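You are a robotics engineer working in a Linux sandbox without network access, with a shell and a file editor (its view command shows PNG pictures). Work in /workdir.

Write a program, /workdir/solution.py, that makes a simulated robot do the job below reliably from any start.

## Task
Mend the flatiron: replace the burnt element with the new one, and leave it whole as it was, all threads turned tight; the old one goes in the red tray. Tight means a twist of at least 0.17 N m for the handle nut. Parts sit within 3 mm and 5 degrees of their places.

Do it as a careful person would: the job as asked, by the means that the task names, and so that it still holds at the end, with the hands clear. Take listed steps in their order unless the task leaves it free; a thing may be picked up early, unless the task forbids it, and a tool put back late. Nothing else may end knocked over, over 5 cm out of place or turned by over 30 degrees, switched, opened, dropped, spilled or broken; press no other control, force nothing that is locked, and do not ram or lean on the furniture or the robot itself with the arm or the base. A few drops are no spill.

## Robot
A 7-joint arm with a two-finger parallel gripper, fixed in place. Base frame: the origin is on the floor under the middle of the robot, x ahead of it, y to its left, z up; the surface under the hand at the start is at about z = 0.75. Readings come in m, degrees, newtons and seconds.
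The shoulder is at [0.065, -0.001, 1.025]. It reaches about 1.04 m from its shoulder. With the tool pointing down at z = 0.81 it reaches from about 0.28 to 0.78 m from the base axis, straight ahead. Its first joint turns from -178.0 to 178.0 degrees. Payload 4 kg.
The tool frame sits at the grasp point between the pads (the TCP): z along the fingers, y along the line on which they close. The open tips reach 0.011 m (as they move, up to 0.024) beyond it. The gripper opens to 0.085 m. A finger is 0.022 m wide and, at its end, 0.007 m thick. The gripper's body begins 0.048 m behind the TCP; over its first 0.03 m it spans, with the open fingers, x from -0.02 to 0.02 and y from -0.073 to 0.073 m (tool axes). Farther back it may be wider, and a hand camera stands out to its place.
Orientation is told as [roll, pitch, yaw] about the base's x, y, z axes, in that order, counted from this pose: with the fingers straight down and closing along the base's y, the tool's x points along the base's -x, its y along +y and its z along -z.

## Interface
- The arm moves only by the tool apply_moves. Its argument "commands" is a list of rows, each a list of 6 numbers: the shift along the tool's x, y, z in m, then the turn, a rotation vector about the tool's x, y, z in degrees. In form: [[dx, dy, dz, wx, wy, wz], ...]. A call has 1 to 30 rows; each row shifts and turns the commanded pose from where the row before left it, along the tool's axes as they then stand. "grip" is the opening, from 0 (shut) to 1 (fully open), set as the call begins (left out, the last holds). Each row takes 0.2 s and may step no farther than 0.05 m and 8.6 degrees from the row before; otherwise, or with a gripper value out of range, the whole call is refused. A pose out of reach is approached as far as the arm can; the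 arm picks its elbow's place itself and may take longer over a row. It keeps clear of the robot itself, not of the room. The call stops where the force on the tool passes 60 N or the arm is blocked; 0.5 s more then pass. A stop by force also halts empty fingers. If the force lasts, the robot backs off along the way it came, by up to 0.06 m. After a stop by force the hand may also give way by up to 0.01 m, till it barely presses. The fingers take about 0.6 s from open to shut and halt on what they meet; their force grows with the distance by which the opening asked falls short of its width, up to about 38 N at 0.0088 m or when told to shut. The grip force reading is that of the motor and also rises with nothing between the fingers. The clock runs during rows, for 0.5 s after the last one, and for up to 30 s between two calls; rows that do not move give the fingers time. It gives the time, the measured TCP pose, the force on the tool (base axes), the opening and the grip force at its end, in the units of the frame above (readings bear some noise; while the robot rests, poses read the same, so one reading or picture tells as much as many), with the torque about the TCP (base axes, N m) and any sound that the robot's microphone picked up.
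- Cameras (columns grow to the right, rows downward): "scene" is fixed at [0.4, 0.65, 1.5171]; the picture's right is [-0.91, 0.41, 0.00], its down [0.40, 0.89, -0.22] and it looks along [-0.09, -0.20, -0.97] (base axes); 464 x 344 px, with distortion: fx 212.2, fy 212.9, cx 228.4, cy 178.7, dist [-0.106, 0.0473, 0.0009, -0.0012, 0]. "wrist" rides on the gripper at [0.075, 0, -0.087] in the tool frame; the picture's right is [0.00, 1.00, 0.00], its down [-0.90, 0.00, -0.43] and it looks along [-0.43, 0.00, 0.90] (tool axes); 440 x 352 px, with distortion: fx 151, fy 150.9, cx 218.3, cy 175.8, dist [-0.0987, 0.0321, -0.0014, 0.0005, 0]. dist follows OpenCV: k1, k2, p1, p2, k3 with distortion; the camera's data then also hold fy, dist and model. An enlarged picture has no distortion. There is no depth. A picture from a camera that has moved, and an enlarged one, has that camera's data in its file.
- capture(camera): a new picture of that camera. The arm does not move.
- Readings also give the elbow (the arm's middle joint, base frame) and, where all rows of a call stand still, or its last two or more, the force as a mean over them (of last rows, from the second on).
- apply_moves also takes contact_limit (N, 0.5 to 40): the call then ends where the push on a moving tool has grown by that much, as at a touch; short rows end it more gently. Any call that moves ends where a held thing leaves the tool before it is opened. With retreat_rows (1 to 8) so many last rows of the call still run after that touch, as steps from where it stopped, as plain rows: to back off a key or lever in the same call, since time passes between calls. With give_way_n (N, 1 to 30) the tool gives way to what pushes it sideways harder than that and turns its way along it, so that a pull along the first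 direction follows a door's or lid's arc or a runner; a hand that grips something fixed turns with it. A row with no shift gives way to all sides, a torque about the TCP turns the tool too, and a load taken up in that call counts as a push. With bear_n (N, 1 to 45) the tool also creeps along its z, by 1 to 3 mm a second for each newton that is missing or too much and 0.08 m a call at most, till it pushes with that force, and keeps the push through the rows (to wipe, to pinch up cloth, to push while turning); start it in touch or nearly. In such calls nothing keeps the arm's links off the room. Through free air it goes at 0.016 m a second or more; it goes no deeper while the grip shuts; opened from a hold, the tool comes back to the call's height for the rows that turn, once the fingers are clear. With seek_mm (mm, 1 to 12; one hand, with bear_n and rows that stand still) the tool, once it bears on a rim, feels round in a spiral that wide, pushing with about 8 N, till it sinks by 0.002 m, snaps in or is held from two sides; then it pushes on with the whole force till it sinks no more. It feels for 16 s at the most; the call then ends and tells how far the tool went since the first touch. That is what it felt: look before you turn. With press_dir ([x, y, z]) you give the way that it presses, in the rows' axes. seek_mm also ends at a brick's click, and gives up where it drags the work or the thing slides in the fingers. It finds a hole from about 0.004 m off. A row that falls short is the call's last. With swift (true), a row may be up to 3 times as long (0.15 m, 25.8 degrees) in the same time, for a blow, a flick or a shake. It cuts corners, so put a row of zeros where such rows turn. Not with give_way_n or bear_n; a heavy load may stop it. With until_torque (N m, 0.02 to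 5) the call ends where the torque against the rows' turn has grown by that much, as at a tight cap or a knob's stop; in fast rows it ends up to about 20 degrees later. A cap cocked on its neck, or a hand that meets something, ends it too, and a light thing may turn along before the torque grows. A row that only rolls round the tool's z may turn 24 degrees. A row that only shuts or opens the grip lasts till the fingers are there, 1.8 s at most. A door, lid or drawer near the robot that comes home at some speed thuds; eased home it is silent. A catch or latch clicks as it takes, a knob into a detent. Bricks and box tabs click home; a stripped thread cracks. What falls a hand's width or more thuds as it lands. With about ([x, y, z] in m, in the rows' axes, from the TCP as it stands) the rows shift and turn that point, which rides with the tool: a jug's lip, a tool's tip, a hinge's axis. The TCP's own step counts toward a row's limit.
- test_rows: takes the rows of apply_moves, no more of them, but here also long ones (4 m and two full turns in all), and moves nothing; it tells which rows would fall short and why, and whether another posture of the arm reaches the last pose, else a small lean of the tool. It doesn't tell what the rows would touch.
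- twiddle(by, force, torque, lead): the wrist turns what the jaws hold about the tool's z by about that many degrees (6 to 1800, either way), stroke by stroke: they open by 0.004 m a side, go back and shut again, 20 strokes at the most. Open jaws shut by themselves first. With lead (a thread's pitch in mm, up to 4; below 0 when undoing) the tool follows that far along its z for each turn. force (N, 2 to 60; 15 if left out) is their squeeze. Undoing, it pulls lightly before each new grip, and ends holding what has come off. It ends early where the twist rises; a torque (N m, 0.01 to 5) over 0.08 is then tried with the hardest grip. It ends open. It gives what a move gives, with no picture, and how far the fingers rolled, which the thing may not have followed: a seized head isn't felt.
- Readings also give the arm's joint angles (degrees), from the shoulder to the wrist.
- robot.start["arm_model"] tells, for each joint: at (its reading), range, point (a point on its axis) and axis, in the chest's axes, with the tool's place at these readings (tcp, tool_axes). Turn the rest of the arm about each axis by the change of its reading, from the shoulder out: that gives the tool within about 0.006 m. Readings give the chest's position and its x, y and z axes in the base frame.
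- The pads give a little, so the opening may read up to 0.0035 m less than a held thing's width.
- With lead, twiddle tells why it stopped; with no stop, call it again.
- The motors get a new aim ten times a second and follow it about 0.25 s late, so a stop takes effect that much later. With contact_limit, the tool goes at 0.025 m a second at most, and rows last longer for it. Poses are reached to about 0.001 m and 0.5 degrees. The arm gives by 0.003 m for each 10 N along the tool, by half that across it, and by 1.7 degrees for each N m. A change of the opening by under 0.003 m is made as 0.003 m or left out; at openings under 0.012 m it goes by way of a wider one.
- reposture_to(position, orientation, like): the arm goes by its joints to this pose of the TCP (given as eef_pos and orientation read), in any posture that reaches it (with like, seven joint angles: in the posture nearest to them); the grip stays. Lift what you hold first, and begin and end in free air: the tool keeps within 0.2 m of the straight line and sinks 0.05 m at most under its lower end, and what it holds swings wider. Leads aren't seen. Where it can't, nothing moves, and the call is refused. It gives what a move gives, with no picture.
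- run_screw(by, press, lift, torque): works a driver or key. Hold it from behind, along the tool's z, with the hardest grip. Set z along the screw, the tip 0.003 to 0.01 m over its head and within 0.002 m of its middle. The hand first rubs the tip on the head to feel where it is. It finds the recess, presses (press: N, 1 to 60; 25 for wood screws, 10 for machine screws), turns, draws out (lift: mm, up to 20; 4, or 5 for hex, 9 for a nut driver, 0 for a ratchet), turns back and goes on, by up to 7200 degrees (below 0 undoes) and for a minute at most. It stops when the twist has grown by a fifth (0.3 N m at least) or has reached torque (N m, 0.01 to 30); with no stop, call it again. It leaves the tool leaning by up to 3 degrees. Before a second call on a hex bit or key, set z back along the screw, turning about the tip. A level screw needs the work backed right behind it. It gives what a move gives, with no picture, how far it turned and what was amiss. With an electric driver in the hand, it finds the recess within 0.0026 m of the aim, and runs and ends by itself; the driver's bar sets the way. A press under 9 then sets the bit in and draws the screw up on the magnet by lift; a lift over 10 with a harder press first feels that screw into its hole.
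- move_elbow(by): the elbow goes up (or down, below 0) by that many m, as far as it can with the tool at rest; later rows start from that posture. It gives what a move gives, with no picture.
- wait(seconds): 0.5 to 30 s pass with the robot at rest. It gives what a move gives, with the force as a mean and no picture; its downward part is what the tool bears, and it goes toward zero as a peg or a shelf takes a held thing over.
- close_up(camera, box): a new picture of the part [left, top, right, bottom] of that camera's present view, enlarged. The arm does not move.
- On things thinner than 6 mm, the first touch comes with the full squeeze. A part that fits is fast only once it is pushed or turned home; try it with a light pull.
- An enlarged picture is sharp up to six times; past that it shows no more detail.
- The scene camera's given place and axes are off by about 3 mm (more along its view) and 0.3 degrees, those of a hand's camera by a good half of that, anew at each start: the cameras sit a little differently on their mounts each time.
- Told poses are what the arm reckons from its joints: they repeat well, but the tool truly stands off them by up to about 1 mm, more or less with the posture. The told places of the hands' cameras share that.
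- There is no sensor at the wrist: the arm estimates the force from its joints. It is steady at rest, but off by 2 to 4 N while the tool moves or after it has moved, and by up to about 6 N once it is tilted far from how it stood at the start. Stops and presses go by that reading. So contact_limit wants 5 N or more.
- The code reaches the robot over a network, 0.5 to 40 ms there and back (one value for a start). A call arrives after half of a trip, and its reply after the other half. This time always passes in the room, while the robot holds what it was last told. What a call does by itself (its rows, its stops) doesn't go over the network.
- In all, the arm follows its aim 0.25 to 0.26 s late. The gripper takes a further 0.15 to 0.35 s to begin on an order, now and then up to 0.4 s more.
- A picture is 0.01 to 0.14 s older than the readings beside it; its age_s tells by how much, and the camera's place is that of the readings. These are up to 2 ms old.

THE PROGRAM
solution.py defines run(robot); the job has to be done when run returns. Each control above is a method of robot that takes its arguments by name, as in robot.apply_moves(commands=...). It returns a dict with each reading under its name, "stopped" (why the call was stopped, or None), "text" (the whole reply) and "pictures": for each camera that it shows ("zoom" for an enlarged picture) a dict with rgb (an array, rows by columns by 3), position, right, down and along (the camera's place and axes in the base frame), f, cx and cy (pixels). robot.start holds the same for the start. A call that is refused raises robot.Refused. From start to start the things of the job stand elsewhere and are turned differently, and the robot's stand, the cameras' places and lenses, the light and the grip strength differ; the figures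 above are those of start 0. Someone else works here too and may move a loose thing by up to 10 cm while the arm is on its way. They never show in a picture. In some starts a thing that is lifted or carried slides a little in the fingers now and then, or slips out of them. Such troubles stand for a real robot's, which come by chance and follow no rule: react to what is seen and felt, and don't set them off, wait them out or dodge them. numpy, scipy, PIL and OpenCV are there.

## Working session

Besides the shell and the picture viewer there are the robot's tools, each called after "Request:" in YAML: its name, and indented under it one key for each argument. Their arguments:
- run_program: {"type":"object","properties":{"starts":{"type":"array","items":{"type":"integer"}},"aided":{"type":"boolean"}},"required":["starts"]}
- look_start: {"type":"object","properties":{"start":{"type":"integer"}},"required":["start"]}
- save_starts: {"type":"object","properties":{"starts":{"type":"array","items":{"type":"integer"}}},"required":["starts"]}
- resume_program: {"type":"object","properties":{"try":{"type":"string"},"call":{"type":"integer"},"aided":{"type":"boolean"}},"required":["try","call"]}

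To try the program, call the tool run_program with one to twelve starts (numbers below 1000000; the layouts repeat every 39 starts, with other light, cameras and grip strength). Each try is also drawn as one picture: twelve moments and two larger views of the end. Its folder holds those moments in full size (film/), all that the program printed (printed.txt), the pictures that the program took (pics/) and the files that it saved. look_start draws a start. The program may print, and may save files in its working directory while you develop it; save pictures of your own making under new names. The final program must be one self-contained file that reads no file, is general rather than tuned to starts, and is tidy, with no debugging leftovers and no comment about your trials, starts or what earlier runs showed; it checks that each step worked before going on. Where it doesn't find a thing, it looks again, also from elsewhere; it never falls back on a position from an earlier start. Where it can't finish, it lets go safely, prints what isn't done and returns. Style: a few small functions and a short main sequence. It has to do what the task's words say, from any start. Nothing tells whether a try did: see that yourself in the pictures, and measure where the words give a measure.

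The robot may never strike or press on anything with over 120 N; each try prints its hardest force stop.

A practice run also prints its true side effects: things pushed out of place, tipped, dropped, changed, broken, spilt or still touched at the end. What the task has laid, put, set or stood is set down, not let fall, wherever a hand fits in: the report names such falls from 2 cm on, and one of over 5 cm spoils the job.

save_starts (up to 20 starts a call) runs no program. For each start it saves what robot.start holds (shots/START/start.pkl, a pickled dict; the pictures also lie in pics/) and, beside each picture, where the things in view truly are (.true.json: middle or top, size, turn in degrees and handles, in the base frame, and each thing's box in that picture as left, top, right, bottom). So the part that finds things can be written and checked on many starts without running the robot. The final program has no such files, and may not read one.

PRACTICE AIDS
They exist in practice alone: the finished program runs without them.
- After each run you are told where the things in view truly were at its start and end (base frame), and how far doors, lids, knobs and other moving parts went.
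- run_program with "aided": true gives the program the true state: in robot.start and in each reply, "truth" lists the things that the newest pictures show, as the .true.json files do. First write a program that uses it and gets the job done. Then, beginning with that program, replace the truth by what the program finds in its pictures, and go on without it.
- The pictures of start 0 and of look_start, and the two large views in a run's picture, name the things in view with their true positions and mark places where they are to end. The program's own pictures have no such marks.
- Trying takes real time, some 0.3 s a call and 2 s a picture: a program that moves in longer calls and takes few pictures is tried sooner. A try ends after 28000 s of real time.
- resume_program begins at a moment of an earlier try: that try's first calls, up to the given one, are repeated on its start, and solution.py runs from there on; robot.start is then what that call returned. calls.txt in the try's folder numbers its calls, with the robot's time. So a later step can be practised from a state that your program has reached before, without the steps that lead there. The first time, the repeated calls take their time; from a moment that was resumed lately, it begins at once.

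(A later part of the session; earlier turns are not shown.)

View /workdir/view/a.png

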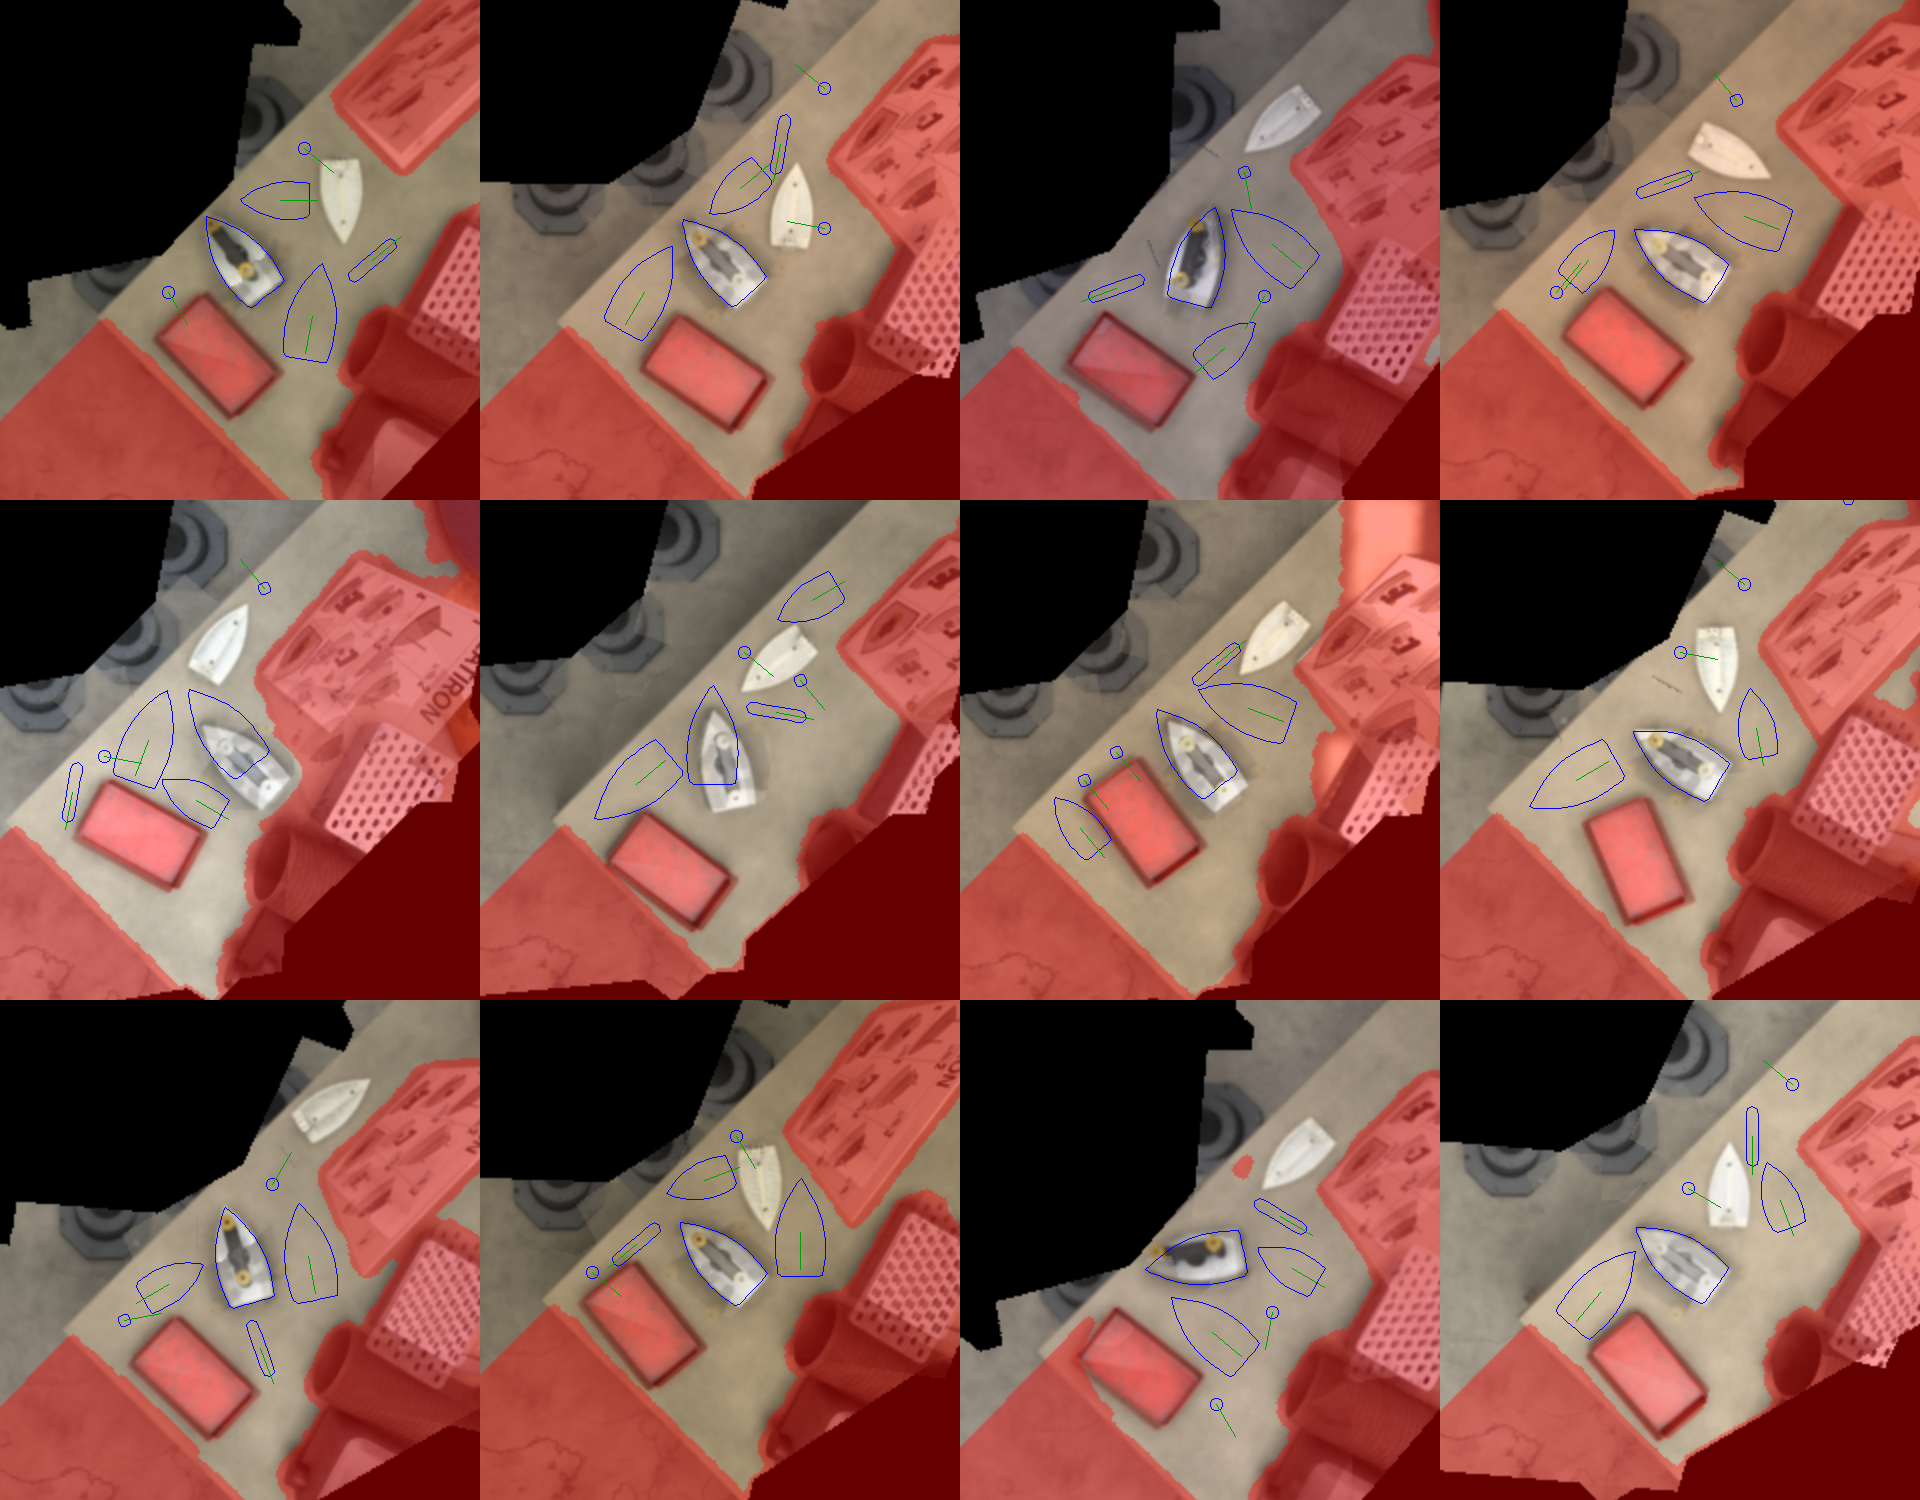

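```bash
cd /workdir && ls -la . src exp && wc -l src/*.py && cat build.py && cat src/00_head.py src/10_geom.py src/20_parts.py
```

```text
.:
total 148
drwxr-xr-x  9 agent agent  4096 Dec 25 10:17 .
drwxr-xr-x 22 root  root   4096 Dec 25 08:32 ..
-rw-r--r--  1 agent agent  1678 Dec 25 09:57 P.json
-rw-r--r--  1 agent agent 18394 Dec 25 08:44 all.txt
-rw-r--r--  1 agent agent  2824 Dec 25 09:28 base.py
-rw-r--r--  1 agent agent   394 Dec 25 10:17 build.py
-rw-r--r--  1 agent agent  3421 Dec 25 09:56 calib_shapes.py
-rw-r--r--  1 agent agent  1241 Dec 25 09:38 dev.py
-rw-r--r--  1 agent agent  2091 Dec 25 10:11 devlib.py
drwxr-xr-x  2 agent agent  4096 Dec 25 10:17 exp
-rw-r--r--  1 agent agent   643 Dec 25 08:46 mm.py
-rw-r--r--  1 agent agent   951 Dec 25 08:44 mont.py
-rw-r--r--  1 agent agent  1098 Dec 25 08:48 ortho.py
drwxr-xr-x  2 agent agent  4096 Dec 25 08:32 pics
drwxr-xr-x 36 agent agent  4096 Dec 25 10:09 runs
-rw-r--r--  1 agent agent  2508 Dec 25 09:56 shapes_dev.py
drwxr-xr-x 41 agent agent  4096 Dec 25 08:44 shots
-rw-r--r--  1 agent agent 18657 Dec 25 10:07 solution.py
drwxr-xr-x  2 agent agent  4096 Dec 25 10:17 src
drwxr-xr-x  3 agent agent  4096 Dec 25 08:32 start0
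-rw-r--r--  1 agent agent  1714 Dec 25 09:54 t1.py
-rw-r--r--  1 agent agent   678 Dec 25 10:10 t2.py
-rw-r--r--  1 agent agent   642 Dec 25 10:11 t3.py
-rw-r--r--  1 agent agent  1197 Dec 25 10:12 t4.py
-rw-r--r--  1 agent agent   611 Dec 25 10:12 t5.py
-rw-r--r--  1 agent agent   593 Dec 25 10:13 t6.py
-rw-r--r--  1 agent agent  1291 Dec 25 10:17 t7.py
-rw-r--r--  1 agent agent   690 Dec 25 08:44 tab.py
drwxr-xr-x  2 agent agent  4096 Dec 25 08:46 view

exp:
total 24
drwxr-xr-x 2 agent agent 4096 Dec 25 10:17 .
drwxr-xr-x 9 agent agent 4096 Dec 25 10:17 ..
-rw-r--r-- 1 agent agent 3988 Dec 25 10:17 debug.py
-rw-r--r-- 1 agent agent 1349 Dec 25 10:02 e1.py
-rw-r--r-- 1 agent agent 1778 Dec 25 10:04 e2.py
-rw-r--r-- 1 agent agent  517 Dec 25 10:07 e3.py

src:
total 72
drwxr-xr-x 2 agent agent 4096 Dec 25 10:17 .
drwxr-xr-x 9 agent agent 4096 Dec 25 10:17 ..
-rw-r--r-- 1 agent agent  308 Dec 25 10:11 00_head.py
-rw-r--r-- 1 agent agent 4731 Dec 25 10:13 10_geom.py
-rw-r--r-- 1 agent agent 3090 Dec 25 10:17 20_parts.py
-rw-r--r-- 1 agent agent 6032 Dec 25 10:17 30_vision.py
-rw-r--r-- 1 agent agent 3161 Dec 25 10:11 35_search.py
-rw-r--r-- 1 agent agent 3758 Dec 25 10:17 37_table.py
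-rw-r--r-- 1 agent agent 6267 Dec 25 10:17 40_arm.py
-rw-r--r-- 1 agent agent 6268 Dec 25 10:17 50_bench.py
-rw-r--r-- 1 agent agent 8992 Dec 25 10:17 60_steps.py
-rw-r--r-- 1 agent agent  589 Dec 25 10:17 90_main.py
   13 src/00_head.py
  130 src/10_geom.py
   62 src/20_parts.py
  114 src/30_vision.py
   71 src/35_search.py
   62 src/37_table.py
  157 src/40_arm.py
  126 src/50_bench.py
  223 src/60_steps.py
   14 src/90_main.py
  972 total
import sys, glob
# build.py            -> final file;  build.py dbg -> with diagnostics;  build.py file -> experiment in place of main
files = sorted(glob.glob('/workdir/src/*.py'))
if sys.argv[1:] == ['dbg']: files.append('/workdir/exp/debug.py')
elif sys.argv[1:]: files = files[:-1] + sys.argv[1:]
open('/workdir/solution.py','w').write(''.join(open(f).read() for f in files).rstrip()+'\n')
"""Mends the flatiron: takes it apart, swaps the element and builds it up again."""
from functools import reduce

import cv2
import numpy as np
from numpy.linalg import inv, norm
from scipy import fft, ndimage
from scipy.spatial import ConvexHull
from scipy.spatial.transform import Rotation

TABLE = 0.75


# ---------------------------------------------------------------- geometry

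def pose(x=0.0, y=0.0, z=0.0, yaw=0.0):
    """A 4 x 4 pose that is turned by yaw degrees about z."""
    c, s = np.cos(np.radians(yaw)), np.sin(np.radians(yaw))
    return np.array([[c, -s, 0, x], [s, c, 0, y], [0, 0, 1, z], [0, 0, 0, 1.0]])


def nudge(six):
    """The pose of a shift (m) and a rotation vector (degrees)."""
    frame = np.eye(4)
    frame[:3, :3] = Rotation.from_rotvec(np.radians(six[3:])).as_matrix()
    frame[:3, 3] = six[:3]
    return frame


def six_of(frame):
    return np.r_[frame[:3, 3], Rotation.from_matrix(frame[:3, :3]).as_rotvec(degrees=True)]


def carried(frame, points):
    return points @ frame[:3, :3].T + frame[:3, 3]


def yaw_of(frame):
    return np.degrees(np.arctan2(frame[1, 0], frame[0, 0]))


def tilt_of(frame):
    return np.degrees(np.arccos(min(1.0, frame[2, 2])))


def wrap(degrees):
    return (degrees + 180) % 360 - 180


def gap(a, b):
    """The level distance between two poses."""
    return norm(a[:2, 3] - b[:2, 3])


def ring(x, y, z):
    return np.column_stack(np.broadcast_arrays(x, y, z)).astype(float)


def boat(back, nose, half, z):
    """The outline that soleplate, element, pressure plate and hood share."""
    x = back + (nose - back) * np.array([0, 0.1, 0.2, 0.3, 0.38, 0.46, 0.54, 0.62, 0.7, 0.8, 0.9, 1])
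    y = half * np.array([0.874, 0.934, 0.972, 0.997, 0.981, 0.95, 0.888, 0.798, 0.678, 0.491, 0.256, 0.019])
    return ring(np.r_[x, x[::-1]], np.r_[-y, y[::-1]], z)


def disc(x, radius, z, stretch=0.0):
    angle = np.radians(np.arange(7.5, 360, 15))
    return ring(x + radius * np.cos(angle) + stretch * np.sign(np.cos(angle)), radius * np.sin(angle), z)


def oblong(x0, x1, y0, y1, z):
    return ring([x0, x1, x1, x0], [y0, y0, y1, y1], z)


def along(a, b, spacing=0.002):
    """Points on the segments from a to b, about evenly spaced, with their directions."""
    length = norm(b - a, axis=1)
    ends = np.cumsum(length)
    count = max(12, int(ends[-1] / spacing))
    s = (np.arange(count) + 0.5) * ends[-1] / count
    k = np.searchsorted(ends, s)
    way = (b - a)[k] / length[k, None]
    return np.hstack([b[k] - way * (ends[k] - s)[:, None], way])


class Solid:
    """A convex body, given by its rims from the bottom up; the lowest shows only with foot."""

    def __init__(self, *rims, foot=False):
        self.rims, self.foot = rims, foot
        self.planes = np.unique(ConvexHull(np.vstack(rims)).equations.round(5), axis=0)

    def hides(self, points, eye):
        depth = points @ self.planes[:, :3].T + self.planes[:, 3] + 0.0003
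        rate = (eye - points) @ self.planes[:, :3].T + 1e-12
        t = -depth / rate
        return np.where(rate < 0, t, 0).max(1).clip(0) < np.where(rate > 0, t, 1).min(1).clip(None, 1)

    def flanks(self, eye):
        """The upright edges along which the body turns away from the eye."""
        edges = []
        for low, high in zip(self.rims, self.rims[1:]):
            facing = (np.cross(np.roll(low, -1, 0) - low, high - low) * (eye - low)).sum(1) > 0
            turn = facing != np.roll(facing, 1)
            if turn.any() and high[0, 2] - low[0, 2] > 0.005:
                edges.append(along(low[turn], high[turn]))
        return edges


def block(x0, x1, y0, y1, z0, z1):
    return Solid(oblong(x0, x1, y0, y1, z0), oblong(x0, x1, y0, y1, z1))


def peg(x, radius, z0, z1):
    return Solid(disc(x, radius, z0), disc(x, radius, z1), foot=True)


class Shape:
    """Solids and flat marks: what a thing shows of edges, and what it hides."""

    def __init__(self, solids, marks=()):
        self.solids, self.marks = list(solids), list(marks)
        loops = [rim for solid in self.solids for rim in solid.rims[not solid.foot:]] + self.marks
        self.edges = np.vstack([along(loop, np.roll(loop, -1, 0)) for loop in loops])
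        self.corners = np.vstack([rim for solid in self.solids for rim in solid.rims])
        hull = self.corners[ConvexHull(self.corners[:, :2]).vertices] * [1, 1, 0]
        self.outline = along(hull, np.roll(hull, -1, 0), 0.012)[:, :3]

    def hides(self, points, eye):
        return np.any([solid.hides(points, eye) for solid in self.solids], axis=0)

    def seen_from(self, eye):
        edges = np.vstack([self.edges] + [e for solid in self.solids for e in solid.flanks(eye)])
        return edges[~self.hides(edges[:, :3], eye)]


def joined(placed):
    """One shape made of (shape, pose) pairs."""
    solids = [Solid(*(carried(at, rim) for rim in solid.rims), foot=solid.foot)
              for shape, at in placed for solid in shape.solids]
    return Shape(solids, [carried(at, mark) for shape, at in placed for mark in shape.marks])


# ---------------------------------------------------------------- the things
# A part's frame lies on its underside midway between the studs, x toward the nose.

STUDS = (-0.046, 0.046)
STUD_TOP = 0.0976


def holes(z):
    return [disc(x, 0.0036, z) for x in STUDS]


def sheet(back, nose, half, thick, foot=False):
    return Solid(boat(back, nose, half, 0), boat(back, nose, half, thick), foot=foot)


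PINS = Shape([Solid(disc(x, 0.0029, 0.01), disc(x, 0.0029, 0.0953), disc(x, 0.0018, STUD_TOP)) for x in STUDS])
SOLE = Shape([sheet(-0.088, 0.1118, 0.0515, 0.01)] + PINS.solids)
ELEMENT = Shape([sheet(-0.078, 0.0903, 0.0412, 0.004), block(-0.0766, -0.0613, -0.0125, 0.0125, 0.004, 0.02)],
                holes(0.004))
PLATE = Shape([sheet(-0.0577, 0.0819, 0.038, 0.0057, foot=True), block(-0.0358, 0.0358, -0.007, 0.007, 0.0057, 0.022)],
              holes(0.0057))
HOOD = Shape([Solid(boat(-0.088, 0.1086, 0.0506, 0), boat(-0.0846, 0.1025, 0.0456, 0.0283)),
              peg(0, 0.0195, 0.0283, 0.0417)], holes(0.0283))
HANDLE = Shape([Solid(disc(0, 0.0121, 0.0323, 0.0483), disc(0, 0.0121, 0.0468, 0.0483), disc(0, 0.0087, 0.05, 0.0478),
                      foot=True)] + [peg(x, 0.0113, 0, 0.0323) for x in STUDS], holes(0.05))
NUT = Shape([Solid(disc(0, 0.0125, 0.006), disc(0, 0.0123, 0.014), foot=True)], [disc(0, 0.0035, 0.014)])
TRAY = Shape([block(-0.1095, 0.1095, -0.0645, 0.0645, 0, 0.028)])


class Thing:
    """A thing of the job: its seat on the iron, the hand's pose on it, its width there and its like turns."""

    def __init__(self, name, shape, seat=None, grip=None, width=None, turns=(0,)):
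        self.name, self.shape, self.seat, self.grip, self.width, self.turns = name, shape, seat, grip, width, turns
        self.middle = pose((shape.outline[:, 0].min() + shape.outline[:, 0].max()) / 2)


iron = Thing("iron", SOLE, None, pose(z=0.0975), 0.024)
tray = Thing("red tray", TRAY, turns=(0, 180))
burnt, fresh = (Thing(name, ELEMENT, pose(z=0.01), pose(-0.073, 0, 0.031, 180), 0.0255)
                for name in ("burnt element", "new element"))
plate = Thing("pressure plate", PLATE, pose(z=0.014), pose(z=0.033), 0.014)
hood = Thing("hood", HOOD, pose(z=0.0105), pose(z=0.054), 0.04)
handle = Thing("handle", HANDLE, pose(z=0.039), pose(z=0.0585), 0.024, (0, 180))
nuts = [Thing(name, NUT, pose(x, 0, 0.089), pose(z=0.027), 0.0245, range(0, 360, 15))
        for name, x in zip(("rear nut", "front nut"), STUDS)]


def finger_tips(opening):
    """How far the fingers reach below the grasp point."""
    return np.sqrt(0.0567 ** 2 - (opening / 2 - 0.0055) ** 2) - 0.032


def hand_shape(opening):
    half, tip = opening / 2, finger_tips(opening)
    solids = [block(-0.04, 0.04, -0.075, 0.075, 0.046, 0.07)]
    for wide, inner, outer, low, high in ((0.0125, -0.0005, 0.009, -0.001, 0.03), (0.009, 0, 0.016, 0.008, 0.03),
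                                          (0.021, -0.002, 0.035, 0.036, 0.05)):
        solids += [block(-wide, wide, side * (half + inner), side * (half + outer), low - tip, high) for side in (-1, 1)]
    return Shape(solids)
```

```bash
cd /workdir && cat src/30_vision.py src/35_search.py src/37_table.py
```

```text
# ---------------------------------------------------------------- seeing

def sample(image, uv):
    uv = np.clip(uv, -9, 9999).astype(np.float32)
    return cv2.remap(image, uv[..., 0], uv[..., 1], cv2.INTER_LINEAR, borderMode=cv2.BORDER_REPLICATE)


def slopes(image):
    return [cv2.Scharr(image, cv2.CV_32F, dx, 1 - dx, scale=1 / 32) for dx in (1, 0)]


class View:
    """A picture with its camera."""

    def __init__(self, picture, mount=np.eye(4)):
        told = np.eye(4)
        told[:3] = np.column_stack([picture[key] for key in ("right", "down", "along", "position")])
        self.camera = told @ mount
        self.focal = np.array([picture["f"], picture.get("fy", picture["f"])])
        self.centre = np.array([picture["cx"], picture["cy"]])
        self.dist = picture.get("dist", np.zeros(5))
        self.rgb = picture["rgb"].astype(np.float32)
        self.tone = cv2.GaussianBlur(16 * np.sqrt(self.rgb + 6), (0, 0), 0.7)
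        self.slopes = slopes(self.tone)
        self.grain = max(0.5, float(np.median(norm(self.slopes[0], axis=2))))
        self.open, self.blockers = np.pad(np.ones(np.subtract(self.rgb.shape[:2], 4), np.float32), 2), []

    def block(self, shape, at):
        """Notes something that stands in the way."""
        self.blockers.append((shape, at))
        for solid in shape.solids:
            corners = self.project(carried(at, np.vstack(solid.rims))).clip(-4000, 4000)
            cv2.fillConvexPoly(self.open, cv2.convexHull(np.int32(corners)), 0)

    def project(self, points, camera=None):
        local = carried(inv(self.camera if camera is None else camera), points)
        depth = np.maximum(local[..., 2], 1e-3)
        x, y = local[..., 0] / depth, local[..., 1] / depth
        k1, k2, p1, p2, k3 = self.dist
        r2 = x * x + y * y
        gain = 1 + r2 * (k1 + r2 * (k2 + r2 * k3))
        bent = [x * gain + 2 * p1 * x * y + p2 * (r2 + 2 * x * x), y * gain + p1 * (r2 + 2 * y * y) + 2 * p2 * x * y]
        return np.stack(bent, -1) * self.focal + self.centre

    def shows(self, points):
        uv = self.project(points)
        clear = np.all((uv > 2) & (uv < np.array(self.rgb.shape[1::-1]) - 3), axis=-1)
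        for shape, at in self.blockers:
            back = inv(at)
            clear[clear] = ~shape.hides(carried(back, points[clear]), carried(back, self.camera[:3, 3]))
        return clear

    def edges_of(self, shape, at):
        edges = shape.seen_from(carried(inv(at), self.camera[:3, 3]))
        return edges[self.shows(carried(at, edges[:, :3]))]

    def match(self, edges, at, camera, reach):
        """For each model edge: its normal, how far off a like edge lies in the picture (px), and its weight."""
        uv = self.project(carried(at, edges[:, :3]), camera)
        way = self.project(carried(at, edges[:, :3] + 1e-4 * edges[:, 3:]), camera) - uv
        normal = way[:, ::-1] * [1, -1] / (norm(way, axis=1, keepdims=True) + 1e-12)
        steps = np.arange(-np.ceil(reach) - 1, np.ceil(reach) + 1.5)
        gx, gy = (sample(g, uv[:, None] + normal[:, None] * steps[:, None]) for g in self.slopes)
        nx, ny = normal.T[:, :, None, None].astype(np.float32)
        across, aside = norm(gx * nx + gy * ny, axis=2), norm(gy * nx - gx * ny, axis=2)
        before, here, after = across[:, :-2], across[:, 1:-1], across[:, 2:]
        peak = (here >= before) & (here > after) & (here > 2.5 * aside[:, 1:-1]) & (here > 2.5 * self.grain)
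        offset = steps[1:-1] + 0.5 * (after - before) / np.maximum(2 * here - before - after, 1e-6)
        weight = peak * here / (here + 6 * self.grain)
        best = np.arange(len(uv)), np.argmax(weight * np.exp(-1.5 * (offset / reach) ** 2), axis=1)
        return normal, np.where(peak[best], offset[best], 0), weight[best]


FLAT = np.array([0.01, 0.01, 0.0007, 0.15, 0.15, 10])
SNUG = np.array([0.001, 0.001, 0.0002, 0.01, 0.01, 1])
PINCHED = np.array([0.005, 0.001, 0.005, 1, 8, 2])
ON_STUD = np.array([0.002, 0.002, 0.0003, 0.1, 0.1, 0.01])
MOUNTED = np.array([0.0015, 0.0015, 0.0015, 0.2, 0.2, 0.2])
FIXED = np.full(6, 1e-7)
UNITS = np.array([1e-4, 1e-4, 1e-4, 0.05, 0.05, 0.05])


def fit(views, shape, start, freedom=FLAT, reach=0.005, mount_freedom=FIXED):
    """Draws a shape onto the edges in the views.

    Returns its pose, the share of its edges that the views bear out, and the
    correction of the camera's mount, as far as that is left free.
    """
    state, prior = np.zeros(12), np.r_[freedom, mount_freedom] ** -2.0
    steps = np.diag(np.r_[UNITS, UNITS])[:12 if mount_freedom is not FIXED else 6]
    for turn, shrink in enumerate((1, 1, 0.7, 0.5, 0.35, 0.25, 0.15, 0, 0)):
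        at, mount = start @ nudge(state[:6]), nudge(state[6:])
        if turn in (0, 5):
            shown = [(view, view.edges_of(shape, at)) for view in views]
            shown = [(view, edges) for view, edges in shown if len(edges) > 8]
            if not shown:
                return start, 0.0, np.eye(4)
        trials = [(start @ nudge(s[:6]), nudge(s[6:])) for s in state + steps]
        normal_matrix, pull, agree = np.diag(prior), -prior * state, []
        for view, edges in shown:
            pixels = max(1.5, shrink * reach * view.focal[0] / norm(view.camera[:3, 3] - at[:3, 3]))
            normal, offset, weight = view.match(edges, at, view.camera @ mount, pixels)
            uv = view.project(carried(at, edges[:, :3]), view.camera @ mount)
            moved = np.array([view.project(carried(a, edges[:, :3]), view.camera @ m) - uv for a, m in trials])
            rates = np.zeros((12, len(edges)))
            rates[:len(steps)] = (moved * normal).sum(2) / steps.sum(1)[:, None]
            agree.append((weight > 0) & (abs(offset) < 1.2))
            weight = weight / (1 + (2 * offset / pixels) ** 2) / 4
            normal_matrix += (rates * weight) @ rates.T
            pull += (rates * weight) @ offset
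        state += np.linalg.solve(normal_matrix, pull)
    return start @ nudge(state[:6]), float(np.concatenate(agree).mean()), nudge(state[6:])


CELL = 0.004


class Grid:
    """A square of level cells about a place."""

    def __init__(self, at, span):
        self.shape = (int(2 * span / CELL),) * 2
        self.corner = at[:2, 3] - span

    def points(self, z):
        i, j = np.indices(self.shape)
        return np.dstack([self.corner[0] + i * CELL, self.corner[1] + j * CELL, np.full(self.shape, z)])

    def cells(self, points):
        cells = np.clip(((points[..., :2] - self.corner) / CELL).round().astype(int), 0, self.shape[0] - 1)
        return cells[..., 0], cells[..., 1]

    def cover(self, outlines, margin=0.0):
        """The cells within margin of any of the convex outlines."""
        inside = np.zeros(self.shape, np.uint8)
        for outline in outlines:
            cv2.fillConvexPoly(inside, cv2.convexHull(np.int32(self.cells(outline)[::-1]).T), 1)
        return clearance(inside == 0) <= margin

    def laid_out(self, view, z):
        """A picture as it falls on the cells at a height, and how much it counts at each."""
        points, eye = self.points(z), view.camera[:3, 3]
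        blur = 0.3 * CELL * view.focal[0] / (eye[2] - z)
        uv = view.project(points)
        steep = (eye[2] - z) / norm(points - eye, axis=2)
        return sample(cv2.GaussianBlur(view.tone, (0, 0), blur), uv), steep ** 6 * (sample(view.open, uv) > 0.99)


def clearance(mask):
    """How far each cell lies inside the mask."""
    return CELL * cv2.distanceTransform(mask.astype(np.uint8), cv2.DIST_L2, cv2.DIST_MASK_PRECISE)


def edge_field(views, grid, z):
    """The edges at a height, as complex numbers at twice the angle of their normals."""
    field, count = 0, 1e-6
    for view in views:
        image, weight = grid.laid_out(view, z)
        gy, gx = slopes(image)
        edge = ((gx + 1j * gy) ** 2).sum(2)
        field, count = field + weight * edge / (abs(edge) + 40), count + weight
    return ndimage.gaussian_filter(field / count, 0.7).astype(np.complex64)


def likely_poses(views, shape, grid, count):
    """Where on the table the edges in the views look most like the shape."""
    edges = shape.seen_from(np.array([0, 0, 9.0]))
    edges = edges[abs(edges[:, 5]) < 0.1]
    layers = [edges[edges[:, 2].round(2) == level] for level in np.unique(edges[:, 2].round(2))]
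    fields = [fft.fft2(edge_field(views, grid, TABLE + layer[:, 2].mean())) for layer in layers]
    yaws, likeness = np.arange(0, 360, 6), []
    for yaw in yaws:
        total = 0
        for layer, field in zip(layers, fields):
            stamp = np.zeros(grid.shape, np.complex64)
            cells = (carried(pose(yaw=yaw), layer[:, :3])[:, :2] / CELL).round().astype(int)
            np.add.at(stamp, tuple(cells.T), -(layer[:, 3] + 1j * layer[:, 4]) ** 2 * np.exp(2j * np.radians(yaw)))
            total = total + field * fft.fft2(stamp).conj()
        likeness.append(fft.ifft2(total).real)
    likeness = np.array(likeness)
    peaks = np.argwhere(likeness == ndimage.maximum_filter(likeness, (9, 9, 9), mode="wrap"))
    peaks = peaks[np.argsort(-likeness[tuple(peaks.T)])[:count]]
    return [pose(*grid.corner + CELL * peak[1:], TABLE, yaws[peak[0]]) for peak in peaks]


HAND_DISCS = np.array([[0, 0, 0.06], [-0.075, 0, 0.035]])
KNUCKLES = along(oblong(-0.015, 0.015, -0.04, 0.04, 0), oblong(-0.015, 0.015, -0.04, 0.04, 0)[[1, 2, 3, 0]], 0.015)[:, :3]


class Table:
    """A map of the table top, and of the room beside whatever else stands on it."""

    def __init__(self, views, middle, placed):
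        self.grid = grid = Grid(middle, 0.64)
        rough, tint, count = 0, 0, 1e-6
        for view in views:
            for shape, at in placed:
                view.block(shape, at)
            image, weight = grid.laid_out(view, TABLE)
            weight = weight * (clearance(weight > 0) > 2 * CELL)
            rough = rough + weight * norm(np.dstack(slopes(image - cv2.GaussianBlur(image, (0, 0), 2))), axis=2)
            tint, count = tint + weight * np.log(image[..., 0] / image[..., 2]), count + weight
        outlines = [carried(at, shape.outline) for shape, at in placed]
        smooth = (ndimage.gaussian_filter(rough / count, 0.6) < 2.2) & (count > 0.01)
        tint = ndimage.median_filter(tint / count, 5)
        tint -= np.median(tint[smooth & grid.cover(outlines, 0.05)])
        patches, number = ndimage.label(clearance(smooth & (abs(tint) < 0.024)) > 2 * CELL)
        alike = abs(ndimage.median(tint, patches, np.arange(number + 1))) < 0.013
        alike &= np.bincount(patches.ravel()) * CELL ** 2 > 0.003
        bare = clearance(~alike[patches] | (patches == 0)) <= 2 * CELL
        points = grid.points(TABLE)[..., :2]
        sides = ConvexHull(points[bare | grid.cover(outlines)])
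        beyond = points @ sides.equations[:, :2].T + sides.equations[:, 2] > 0
        lengths = norm(np.diff(sides.points[sides.simplices], axis=1), axis=(1, 2))
        front = np.argmax(lengths * (sides.equations[:, 2] > 0))
        self.top = (bare | grid.cover(outlines, 0.03)) & ~beyond.any(2)
        self.open = clearance(clearance(~self.top & ~beyond[..., front]) <= 3 * CELL) > 3 * CELL
        self.room = clearance(self.open) - clearance(~self.open)

    def crowding(self, hands, load):
        """How far the hand and the outline of its load come too near to other things, summed over the poses."""
        points = np.vstack([HAND_DISCS * [1, 1, 0], load])
        needed = np.r_[HAND_DISCS[:, 2], np.zeros(len(load))] + 0.02
        room = self.room[self.grid.cells(np.array([carried(hand, points) for hand in hands]))]
        return (needed - room).max(1).clip(0).sum()

    def best_place(self, thing, outline, taken, tall, cost):
        """The cheapest pose for a thing on the bare top, with room for the hand; None if there is none."""
        space = clearance(self.top & ~self.grid.cover(taken))
        room = np.minimum(self.room, clearance(~self.grid.cover(tall)))
        spots = self.grid.points(TABLE)[::2, ::2][space[::2, ::2] > 0.015]
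        best, lowest = None, np.inf
        for yaw in range(0, 360, 10):
            hand = pose(yaw=yaw) @ thing.grip
            beside = space[self.grid.cells(spots[:, None] + carried(pose(yaw=yaw), outline))].min(1)
            above = room[self.grid.cells(spots[:, None] + carried(hand, HAND_DISCS * [1, 1, 0]))] - HAND_DISCS[:, 2]
            out = spots + hand[:3, 3] - SHOULDER
            reach = norm(out[:, :2], axis=1)
            turned = wrap(180 - np.degrees(np.arctan2(out[:, 1], out[:, 0])) + yaw_of(hand))
            price = (cost(spots, yaw) + 10 * (0.025 - beside).clip(0) + 10 * (0.03 - above.min(1)).clip(0)
                     + 0.0005 * abs(turned) + 10 * (reach - 0.66).clip(0))
            price[(beside < CELL) | (reach > 0.72) | (reach < 0.33) | (abs(turned) > 160)] = np.inf
            if price.min() < lowest:
                best, lowest = pose(*spots[price.argmin()], yaw), price.min()
        return best
```

```bash
cd /workdir && cat src/40_arm.py src/50_bench.py
```

```text
# ---------------------------------------------------------------- the arm
# The hand's pose is told upright: z points up the fingers and x away from the camera.

UPRIGHT = np.diag([-1.0, 1.0, -1.0, 1.0])
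SHOULDER = np.array([0.06, 0.0, 1.025])
WRIST = 0.3095
REACH = 0.722
FULL_OPENING = 0.085


def bearing(at):
    return np.degrees(np.arctan2(*(at[:2, 3] - SHOULDER[:2])[::-1]))


def radius(at):
    return norm(at[:2, 3] - SHOULDER[:2])


def twist(at):
    """How far the wrist is turned from the middle of its range."""
    return wrap(180 - bearing(at) + yaw_of(at))


def facing(at, turned=0.0):
    """The upright pose at a place that has the wrist turned so far."""
    return pose(*at[:3, 3], bearing(at) - 180 + turned)


def polar(degrees, out, z):
    return pose(*SHOULDER[:2], 0, degrees) @ pose(out, 0, z, 180)


def raised(at, by):
    return pose(z=by) @ at


def at_height(at, z):
    return raised(at, z - at[2, 3])


def leaned(at):
    """The pose, leaning as much as it takes to have the wrist within reach."""
    axis = np.cross(at[:3, 3] - SHOULDER, at[:3, 2])
    axis = at[:3, :3].T @ axis / norm(axis)
    for degrees in np.arange(0, 30, 0.25):
        leaning = at @ nudge(np.r_[0, 0, 0, axis * degrees])
        if norm(leaning[:3, 3] + WRIST * leaning[:3, 2] - SHOULDER) <= REACH:
            break
    return leaning


def between(a, b, step=0.04, pivot=np.eye(4), via=None):
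    """Poses from a to b that keep the wrist within its range.

    The pivot goes straight; with via it goes by that place and does its turning there.
    """
    first, last = (np.r_[(at @ pivot)[:3, 3], twist(at) + wrap(twist(at @ pivot) - twist(at)),
                         six_of(pose(yaw=-yaw_of(at)) @ at)[3:]] for at in (a, b))
    stations = [first, last] if via is None else [first, np.r_[via, first[2:]], np.r_[via, last[2:]], last]
    poses = []
    for start, end in zip(stations, stations[1:]):
        turn = abs(end[3] - start[3] + wrap(bearing(pose(*end[:3])) - bearing(pose(*start[:3]))))
        count = int(np.ceil(max(norm(end[:3] - start[:3]) / step, np.hypot(turn, norm(end[4:] - start[4:])) / 7.8, 1)))
        poses += [facing(pose(*s[:3]), s[3]) @ nudge(np.r_[0, 0, 0, s[4:]]) @ inv(pivot)
                  for s in np.linspace(start, end, count + 1)[1:]]
    return poses


class Arm:
    """The robot, with an estimate of the pose it was last told: the joints stick a little short of that."""

    def __init__(self, robot):
        self.robot, self.reading = robot, robot.start
        self.aim, self.samples = self.hand, 1
        self.lens = robot.start["pictures"]["wrist"]
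        self.to_camera = inv(self.hand) @ View(self.lens).camera
        self.mount = np.eye(4)

    @property
    def hand(self):
        at = pose(*self.reading["eef_pos"])
        at[:3, :3] = Rotation.from_euler("xyz", self.reading["orientation"], degrees=True).as_matrix()
        return at

    @property
    def opening(self):
        return self.reading["opening"]

    def take_note(self, reading):
        """Keeps a reply; tells whether the hand got to where it was sent."""
        self.reading = reading
        miss = six_of(inv(self.aim) @ self.hand)
        arrived = not reading["stopped"] and norm(miss[:3]) < 0.006 and norm(miss[3:]) < 2.5
        self.samples = min(self.samples + 1, 4) if arrived and norm(miss[:3]) < 0.002 else 1
        self.aim = self.aim @ nudge(miss / self.samples)
        return arrived

    def rows(self, steps, **options):
        """Runs steps given as poses in the hand's frame; tells whether all of them ran."""
        rows = []
        for step in steps:
            six = six_of(step).round(8)
            count = int(np.ceil(max(norm(six[:3]) / 0.049, norm(six[3:]) / (8.5 if six[:5].any() else 23.9), 1)))
            rows += [inv(nudge(six * k / count)) @ nudge(six * (k + 1) / count) for k in range(count)]
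        for first in range(0, len(rows), 30):
            batch = rows[first:first + 30]
            commands = [six_of(UPRIGHT @ row @ UPRIGHT).round(7).tolist() for row in batch]
            self.aim = reduce(np.matmul, batch, self.aim)
            if not self.take_note(self.robot.apply_moves(commands=commands, **options)):
                return False
        return True

    def follow(self, poses, **options):
        poses = [self.aim] + [leaned(at) for at in poses]
        return self.rows([inv(a) @ b for a, b in zip(poses, poses[1:])], **options)

    def go(self, goal, step=0.04, **options):
        return self.follow(between(self.aim, goal, step), **options)

    def swing(self, goal):
        """Goes through free air to a pose and has the elbow up there."""
        angles = Rotation.from_matrix(goal[:3, :3]).as_euler("xyz", degrees=True)
        try:
            reading = self.robot.reposture_to(position=goal[:3, 3].tolist(), orientation=angles.tolist(),
                                              like=[float(bearing(goal)), 30, 0, 70, 0, 80, float(twist(goal))])
        except self.robot.Refused:
            return self.go(goal)
        self.aim = goal
        return self.take_note(reading)

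    def fingers(self, opening):
        self.rows([pose()], grip=min(1.0, opening / FULL_OPENING))

    def roll(self, degrees, **options):
        return self.rows([pose(yaw=degrees / 2)] * 2, **options)

    def twist_felt(self):
        """The mean torque about the upright at rest."""
        self.reading = self.robot.wait(seconds=0.8)
        return self.reading["wrist_torque"][2]

    def look(self, points):
        """A picture from the hand, enlarged to the points."""
        uv = View(self.lens).project(points, self.hand @ self.to_camera)
        size = np.array(self.lens["rgb"].shape[1::-1])
        half = size / 2 * np.clip(((np.ptp(uv, axis=0) + 16) / size).max(), 0.25, 1)
        middle = np.clip((uv.min(0) + uv.max(0)) / 2, half, size - half)
        return self.picture(np.r_[middle - half, middle + half])

    def picture(self, box):
        reply = self.robot.close_up(camera="wrist", box=[int(round(edge)) for edge in box])
        view = View(reply["pictures"]["zoom"], self.mount)
        view.hand = view.camera @ inv(self.to_camera @ self.mount)
        view.block(hand_shape(self.opening), view.hand)
        return view


# ---------------------------------------------------------------- knowing where things are

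OVER_IRON = TABLE + 0.118
LOOK_HEIGHT = TABLE + 0.16
SURVEY_HEIGHT = TABLE + 0.4
SEEN = 0.55


class Mishap(Exception):
    """A step went otherwise than it was meant to."""


class Bench:
    """Which parts are on the iron, where the other things lie, and what the hand holds."""

    def __init__(self, robot):
        self.arm = Arm(robot)
        self.stack = [burnt, plate, hood, handle] + nuts
        self.places, self.table = {}, None
        self.held, self.hold = None, None

    def shape_of(self, thing):
        if thing is not iron:
            return thing.shape
        return joined([(SOLE, pose())] + [(part.shape, part.seat) for part in self.stack])

    def place_of(self, thing):
        return self.places[iron] @ thing.seat if thing in self.stack else self.places[thing]

    def outlines(self, things):
        return [carried(self.places[thing], thing.shape.outline) for thing in things]

    def with_load(self, view):
        if self.held:
            view.block(self.shape_of(self.held), view.hand @ self.hold)
        return view

    def carry_height(self):
        if self.held is None:
            return LOOK_HEIGHT
        return (TABLE + 0.008 if self.held is iron else OVER_IRON) + self.held.grip[2, 3]

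    def route(self, goal):
        """A level way to a pose that keeps hand and load off whatever else stands on the table."""
        start = at_height(self.arm.aim, max(self.arm.aim[2, 3], goal[2, 3]))
        end = at_height(goal, start[2, 3])
        load = carried(self.hold, self.held.shape.outline) if self.held else np.zeros((0, 3))
        pivot = pose(*load.mean(0)[:2]) if self.held else pose()
        ways = [between(start, end, pivot=pivot)]
        if self.table and start[2, 3] < SURVEY_HEIGHT - 0.05 and self.table.crowding(ways[0], load) > 0.03:
            spots = self.table.grid.points(0)[::12, ::12, :2][self.table.top[::12, ::12]]
            detour = norm(spots - start[:2, 3], axis=1) + norm(spots - end[:2, 3], axis=1) - gap(start, end)
            near = (detour < 0.25) & (abs(norm(spots - SHOULDER[:2], axis=1) - 0.51) < 0.12)
            ways += [between(start, end, pivot=pivot, via=spot) for spot in spots[near]]
            ways.sort(key=lambda way: self.table.crowding(way, load) + 0.005 * len(way))
        return between(self.arm.aim, start) + ways[0] + between(end, goal), self.table and self.table.crowding(ways[0], load)

    def travel(self, goal, **options):
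        """Goes to above a pose, at a height that clears the iron."""
        if not self.arm.follow(self.route(at_height(goal, self.carry_height()))[0], **options):
            raise Mishap("the arm was held up on its way")

    def overview(self, degrees, out):
        goal = polar(degrees, out, SURVEY_HEIGHT) @ nudge(np.r_[0, 0, 0, 0, 10, 0])
        self.arm.go(at_height(self.arm.aim, SURVEY_HEIGHT))
        self.arm.go(goal) if self.held else self.arm.swing(goal)
        rows, columns = self.arm.lens["rgb"].shape[:2]
        return self.with_load(self.arm.picture([columns * 0.16, 0, columns * 0.84, rows * 0.68]))

    def search(self, thing, views, grid):
        """The best fit of a thing in the views that isn't where another one lies; None if there is none."""
        shape = self.shape_of(thing)
        fits = [fit(views, shape, at, reach=0.008)[:2] for at in likely_poses(views, shape, grid, 6)]
        others = [at for other, at in self.places.items() if other not in (thing, tray)]
        fits = [(at, score) for at, score in fits if score > SEEN and all(gap(at, other) > 0.03 for other in others)]
        return max(fits, key=lambda found: found[1])[0] if fits else None

    def survey(self, wanted, near):
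        """Looks the table over from above, ever farther to both sides, till all wanted things are found."""
        out, views = np.clip(radius(near) - 0.1, 0.36, 0.55), []
        for offsets in ((-32, 0, 32), (-16, 16), (-64, 64)):
            bearings = sorted(bearing(near) + np.array(offsets), reverse=bool(bearing(self.arm.aim) > bearing(near)))
            views += [self.overview(degrees, out) for degrees in bearings]
            found = {thing: self.search(thing, views, Grid(near, 0.64)) for thing in wanted}
            missing = [thing.name for thing, at in found.items() if at is None]
            if not missing:
                self.places.update({thing: pose(*at[:2, 3], TABLE, yaw_of(at)) for thing, at in found.items()})
                return views
        raise Mishap("can't find the " + " or the ".join(missing))

    def glance(self, thing, freedom=FLAT):
        """Looks for a thing from where the hand is; tells whether it lies about where it was."""
        shape, at = self.shape_of(thing), self.places[thing]
        view = self.with_load(self.arm.look(carried(at, shape.corners)))
        seen, score, _ = fit([view], shape, at, freedom)
        if score < SEEN:
            return None
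        if thing is iron and not set(nuts) <= set(self.stack):
            for part in self.stack:
                view.block(part.shape, seen @ part.seat)
            seen = fit([view], PINS, seen, SNUG, reach=0.0015)[0]
        self.places[thing] = pose(*seen[:3, 3], yaw_of(at if thing in nuts else seen))
        return view

    def locate(self, thing, stand):
        """Finds a thing exactly, from the hand pose that stand gives for its place."""
        for _ in range(3):
            self.travel(stand(self.places[thing]))
            view = self.glance(thing)
            if view:
                return view
            self.survey([thing], self.places[thing])
        raise Mishap(f"can't make out the {thing.name}")

    def check_hold(self):
        """Sees how the thing sits in the fingers."""
        thing = self.held
        if abs(self.arm.opening - thing.width) > 0.004:
            raise Mishap(f"the {thing.name} isn't in the fingers")
        view = self.arm.look(carried(self.arm.hand @ self.hold, thing.shape.corners))
        seen, score, _ = fit([view], self.shape_of(thing), view.hand @ self.hold, PINCHED)
        if score < SEEN:
            raise Mishap(f"can't make out the {thing.name} in the fingers")
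        self.hold = inv(view.hand) @ seen
```

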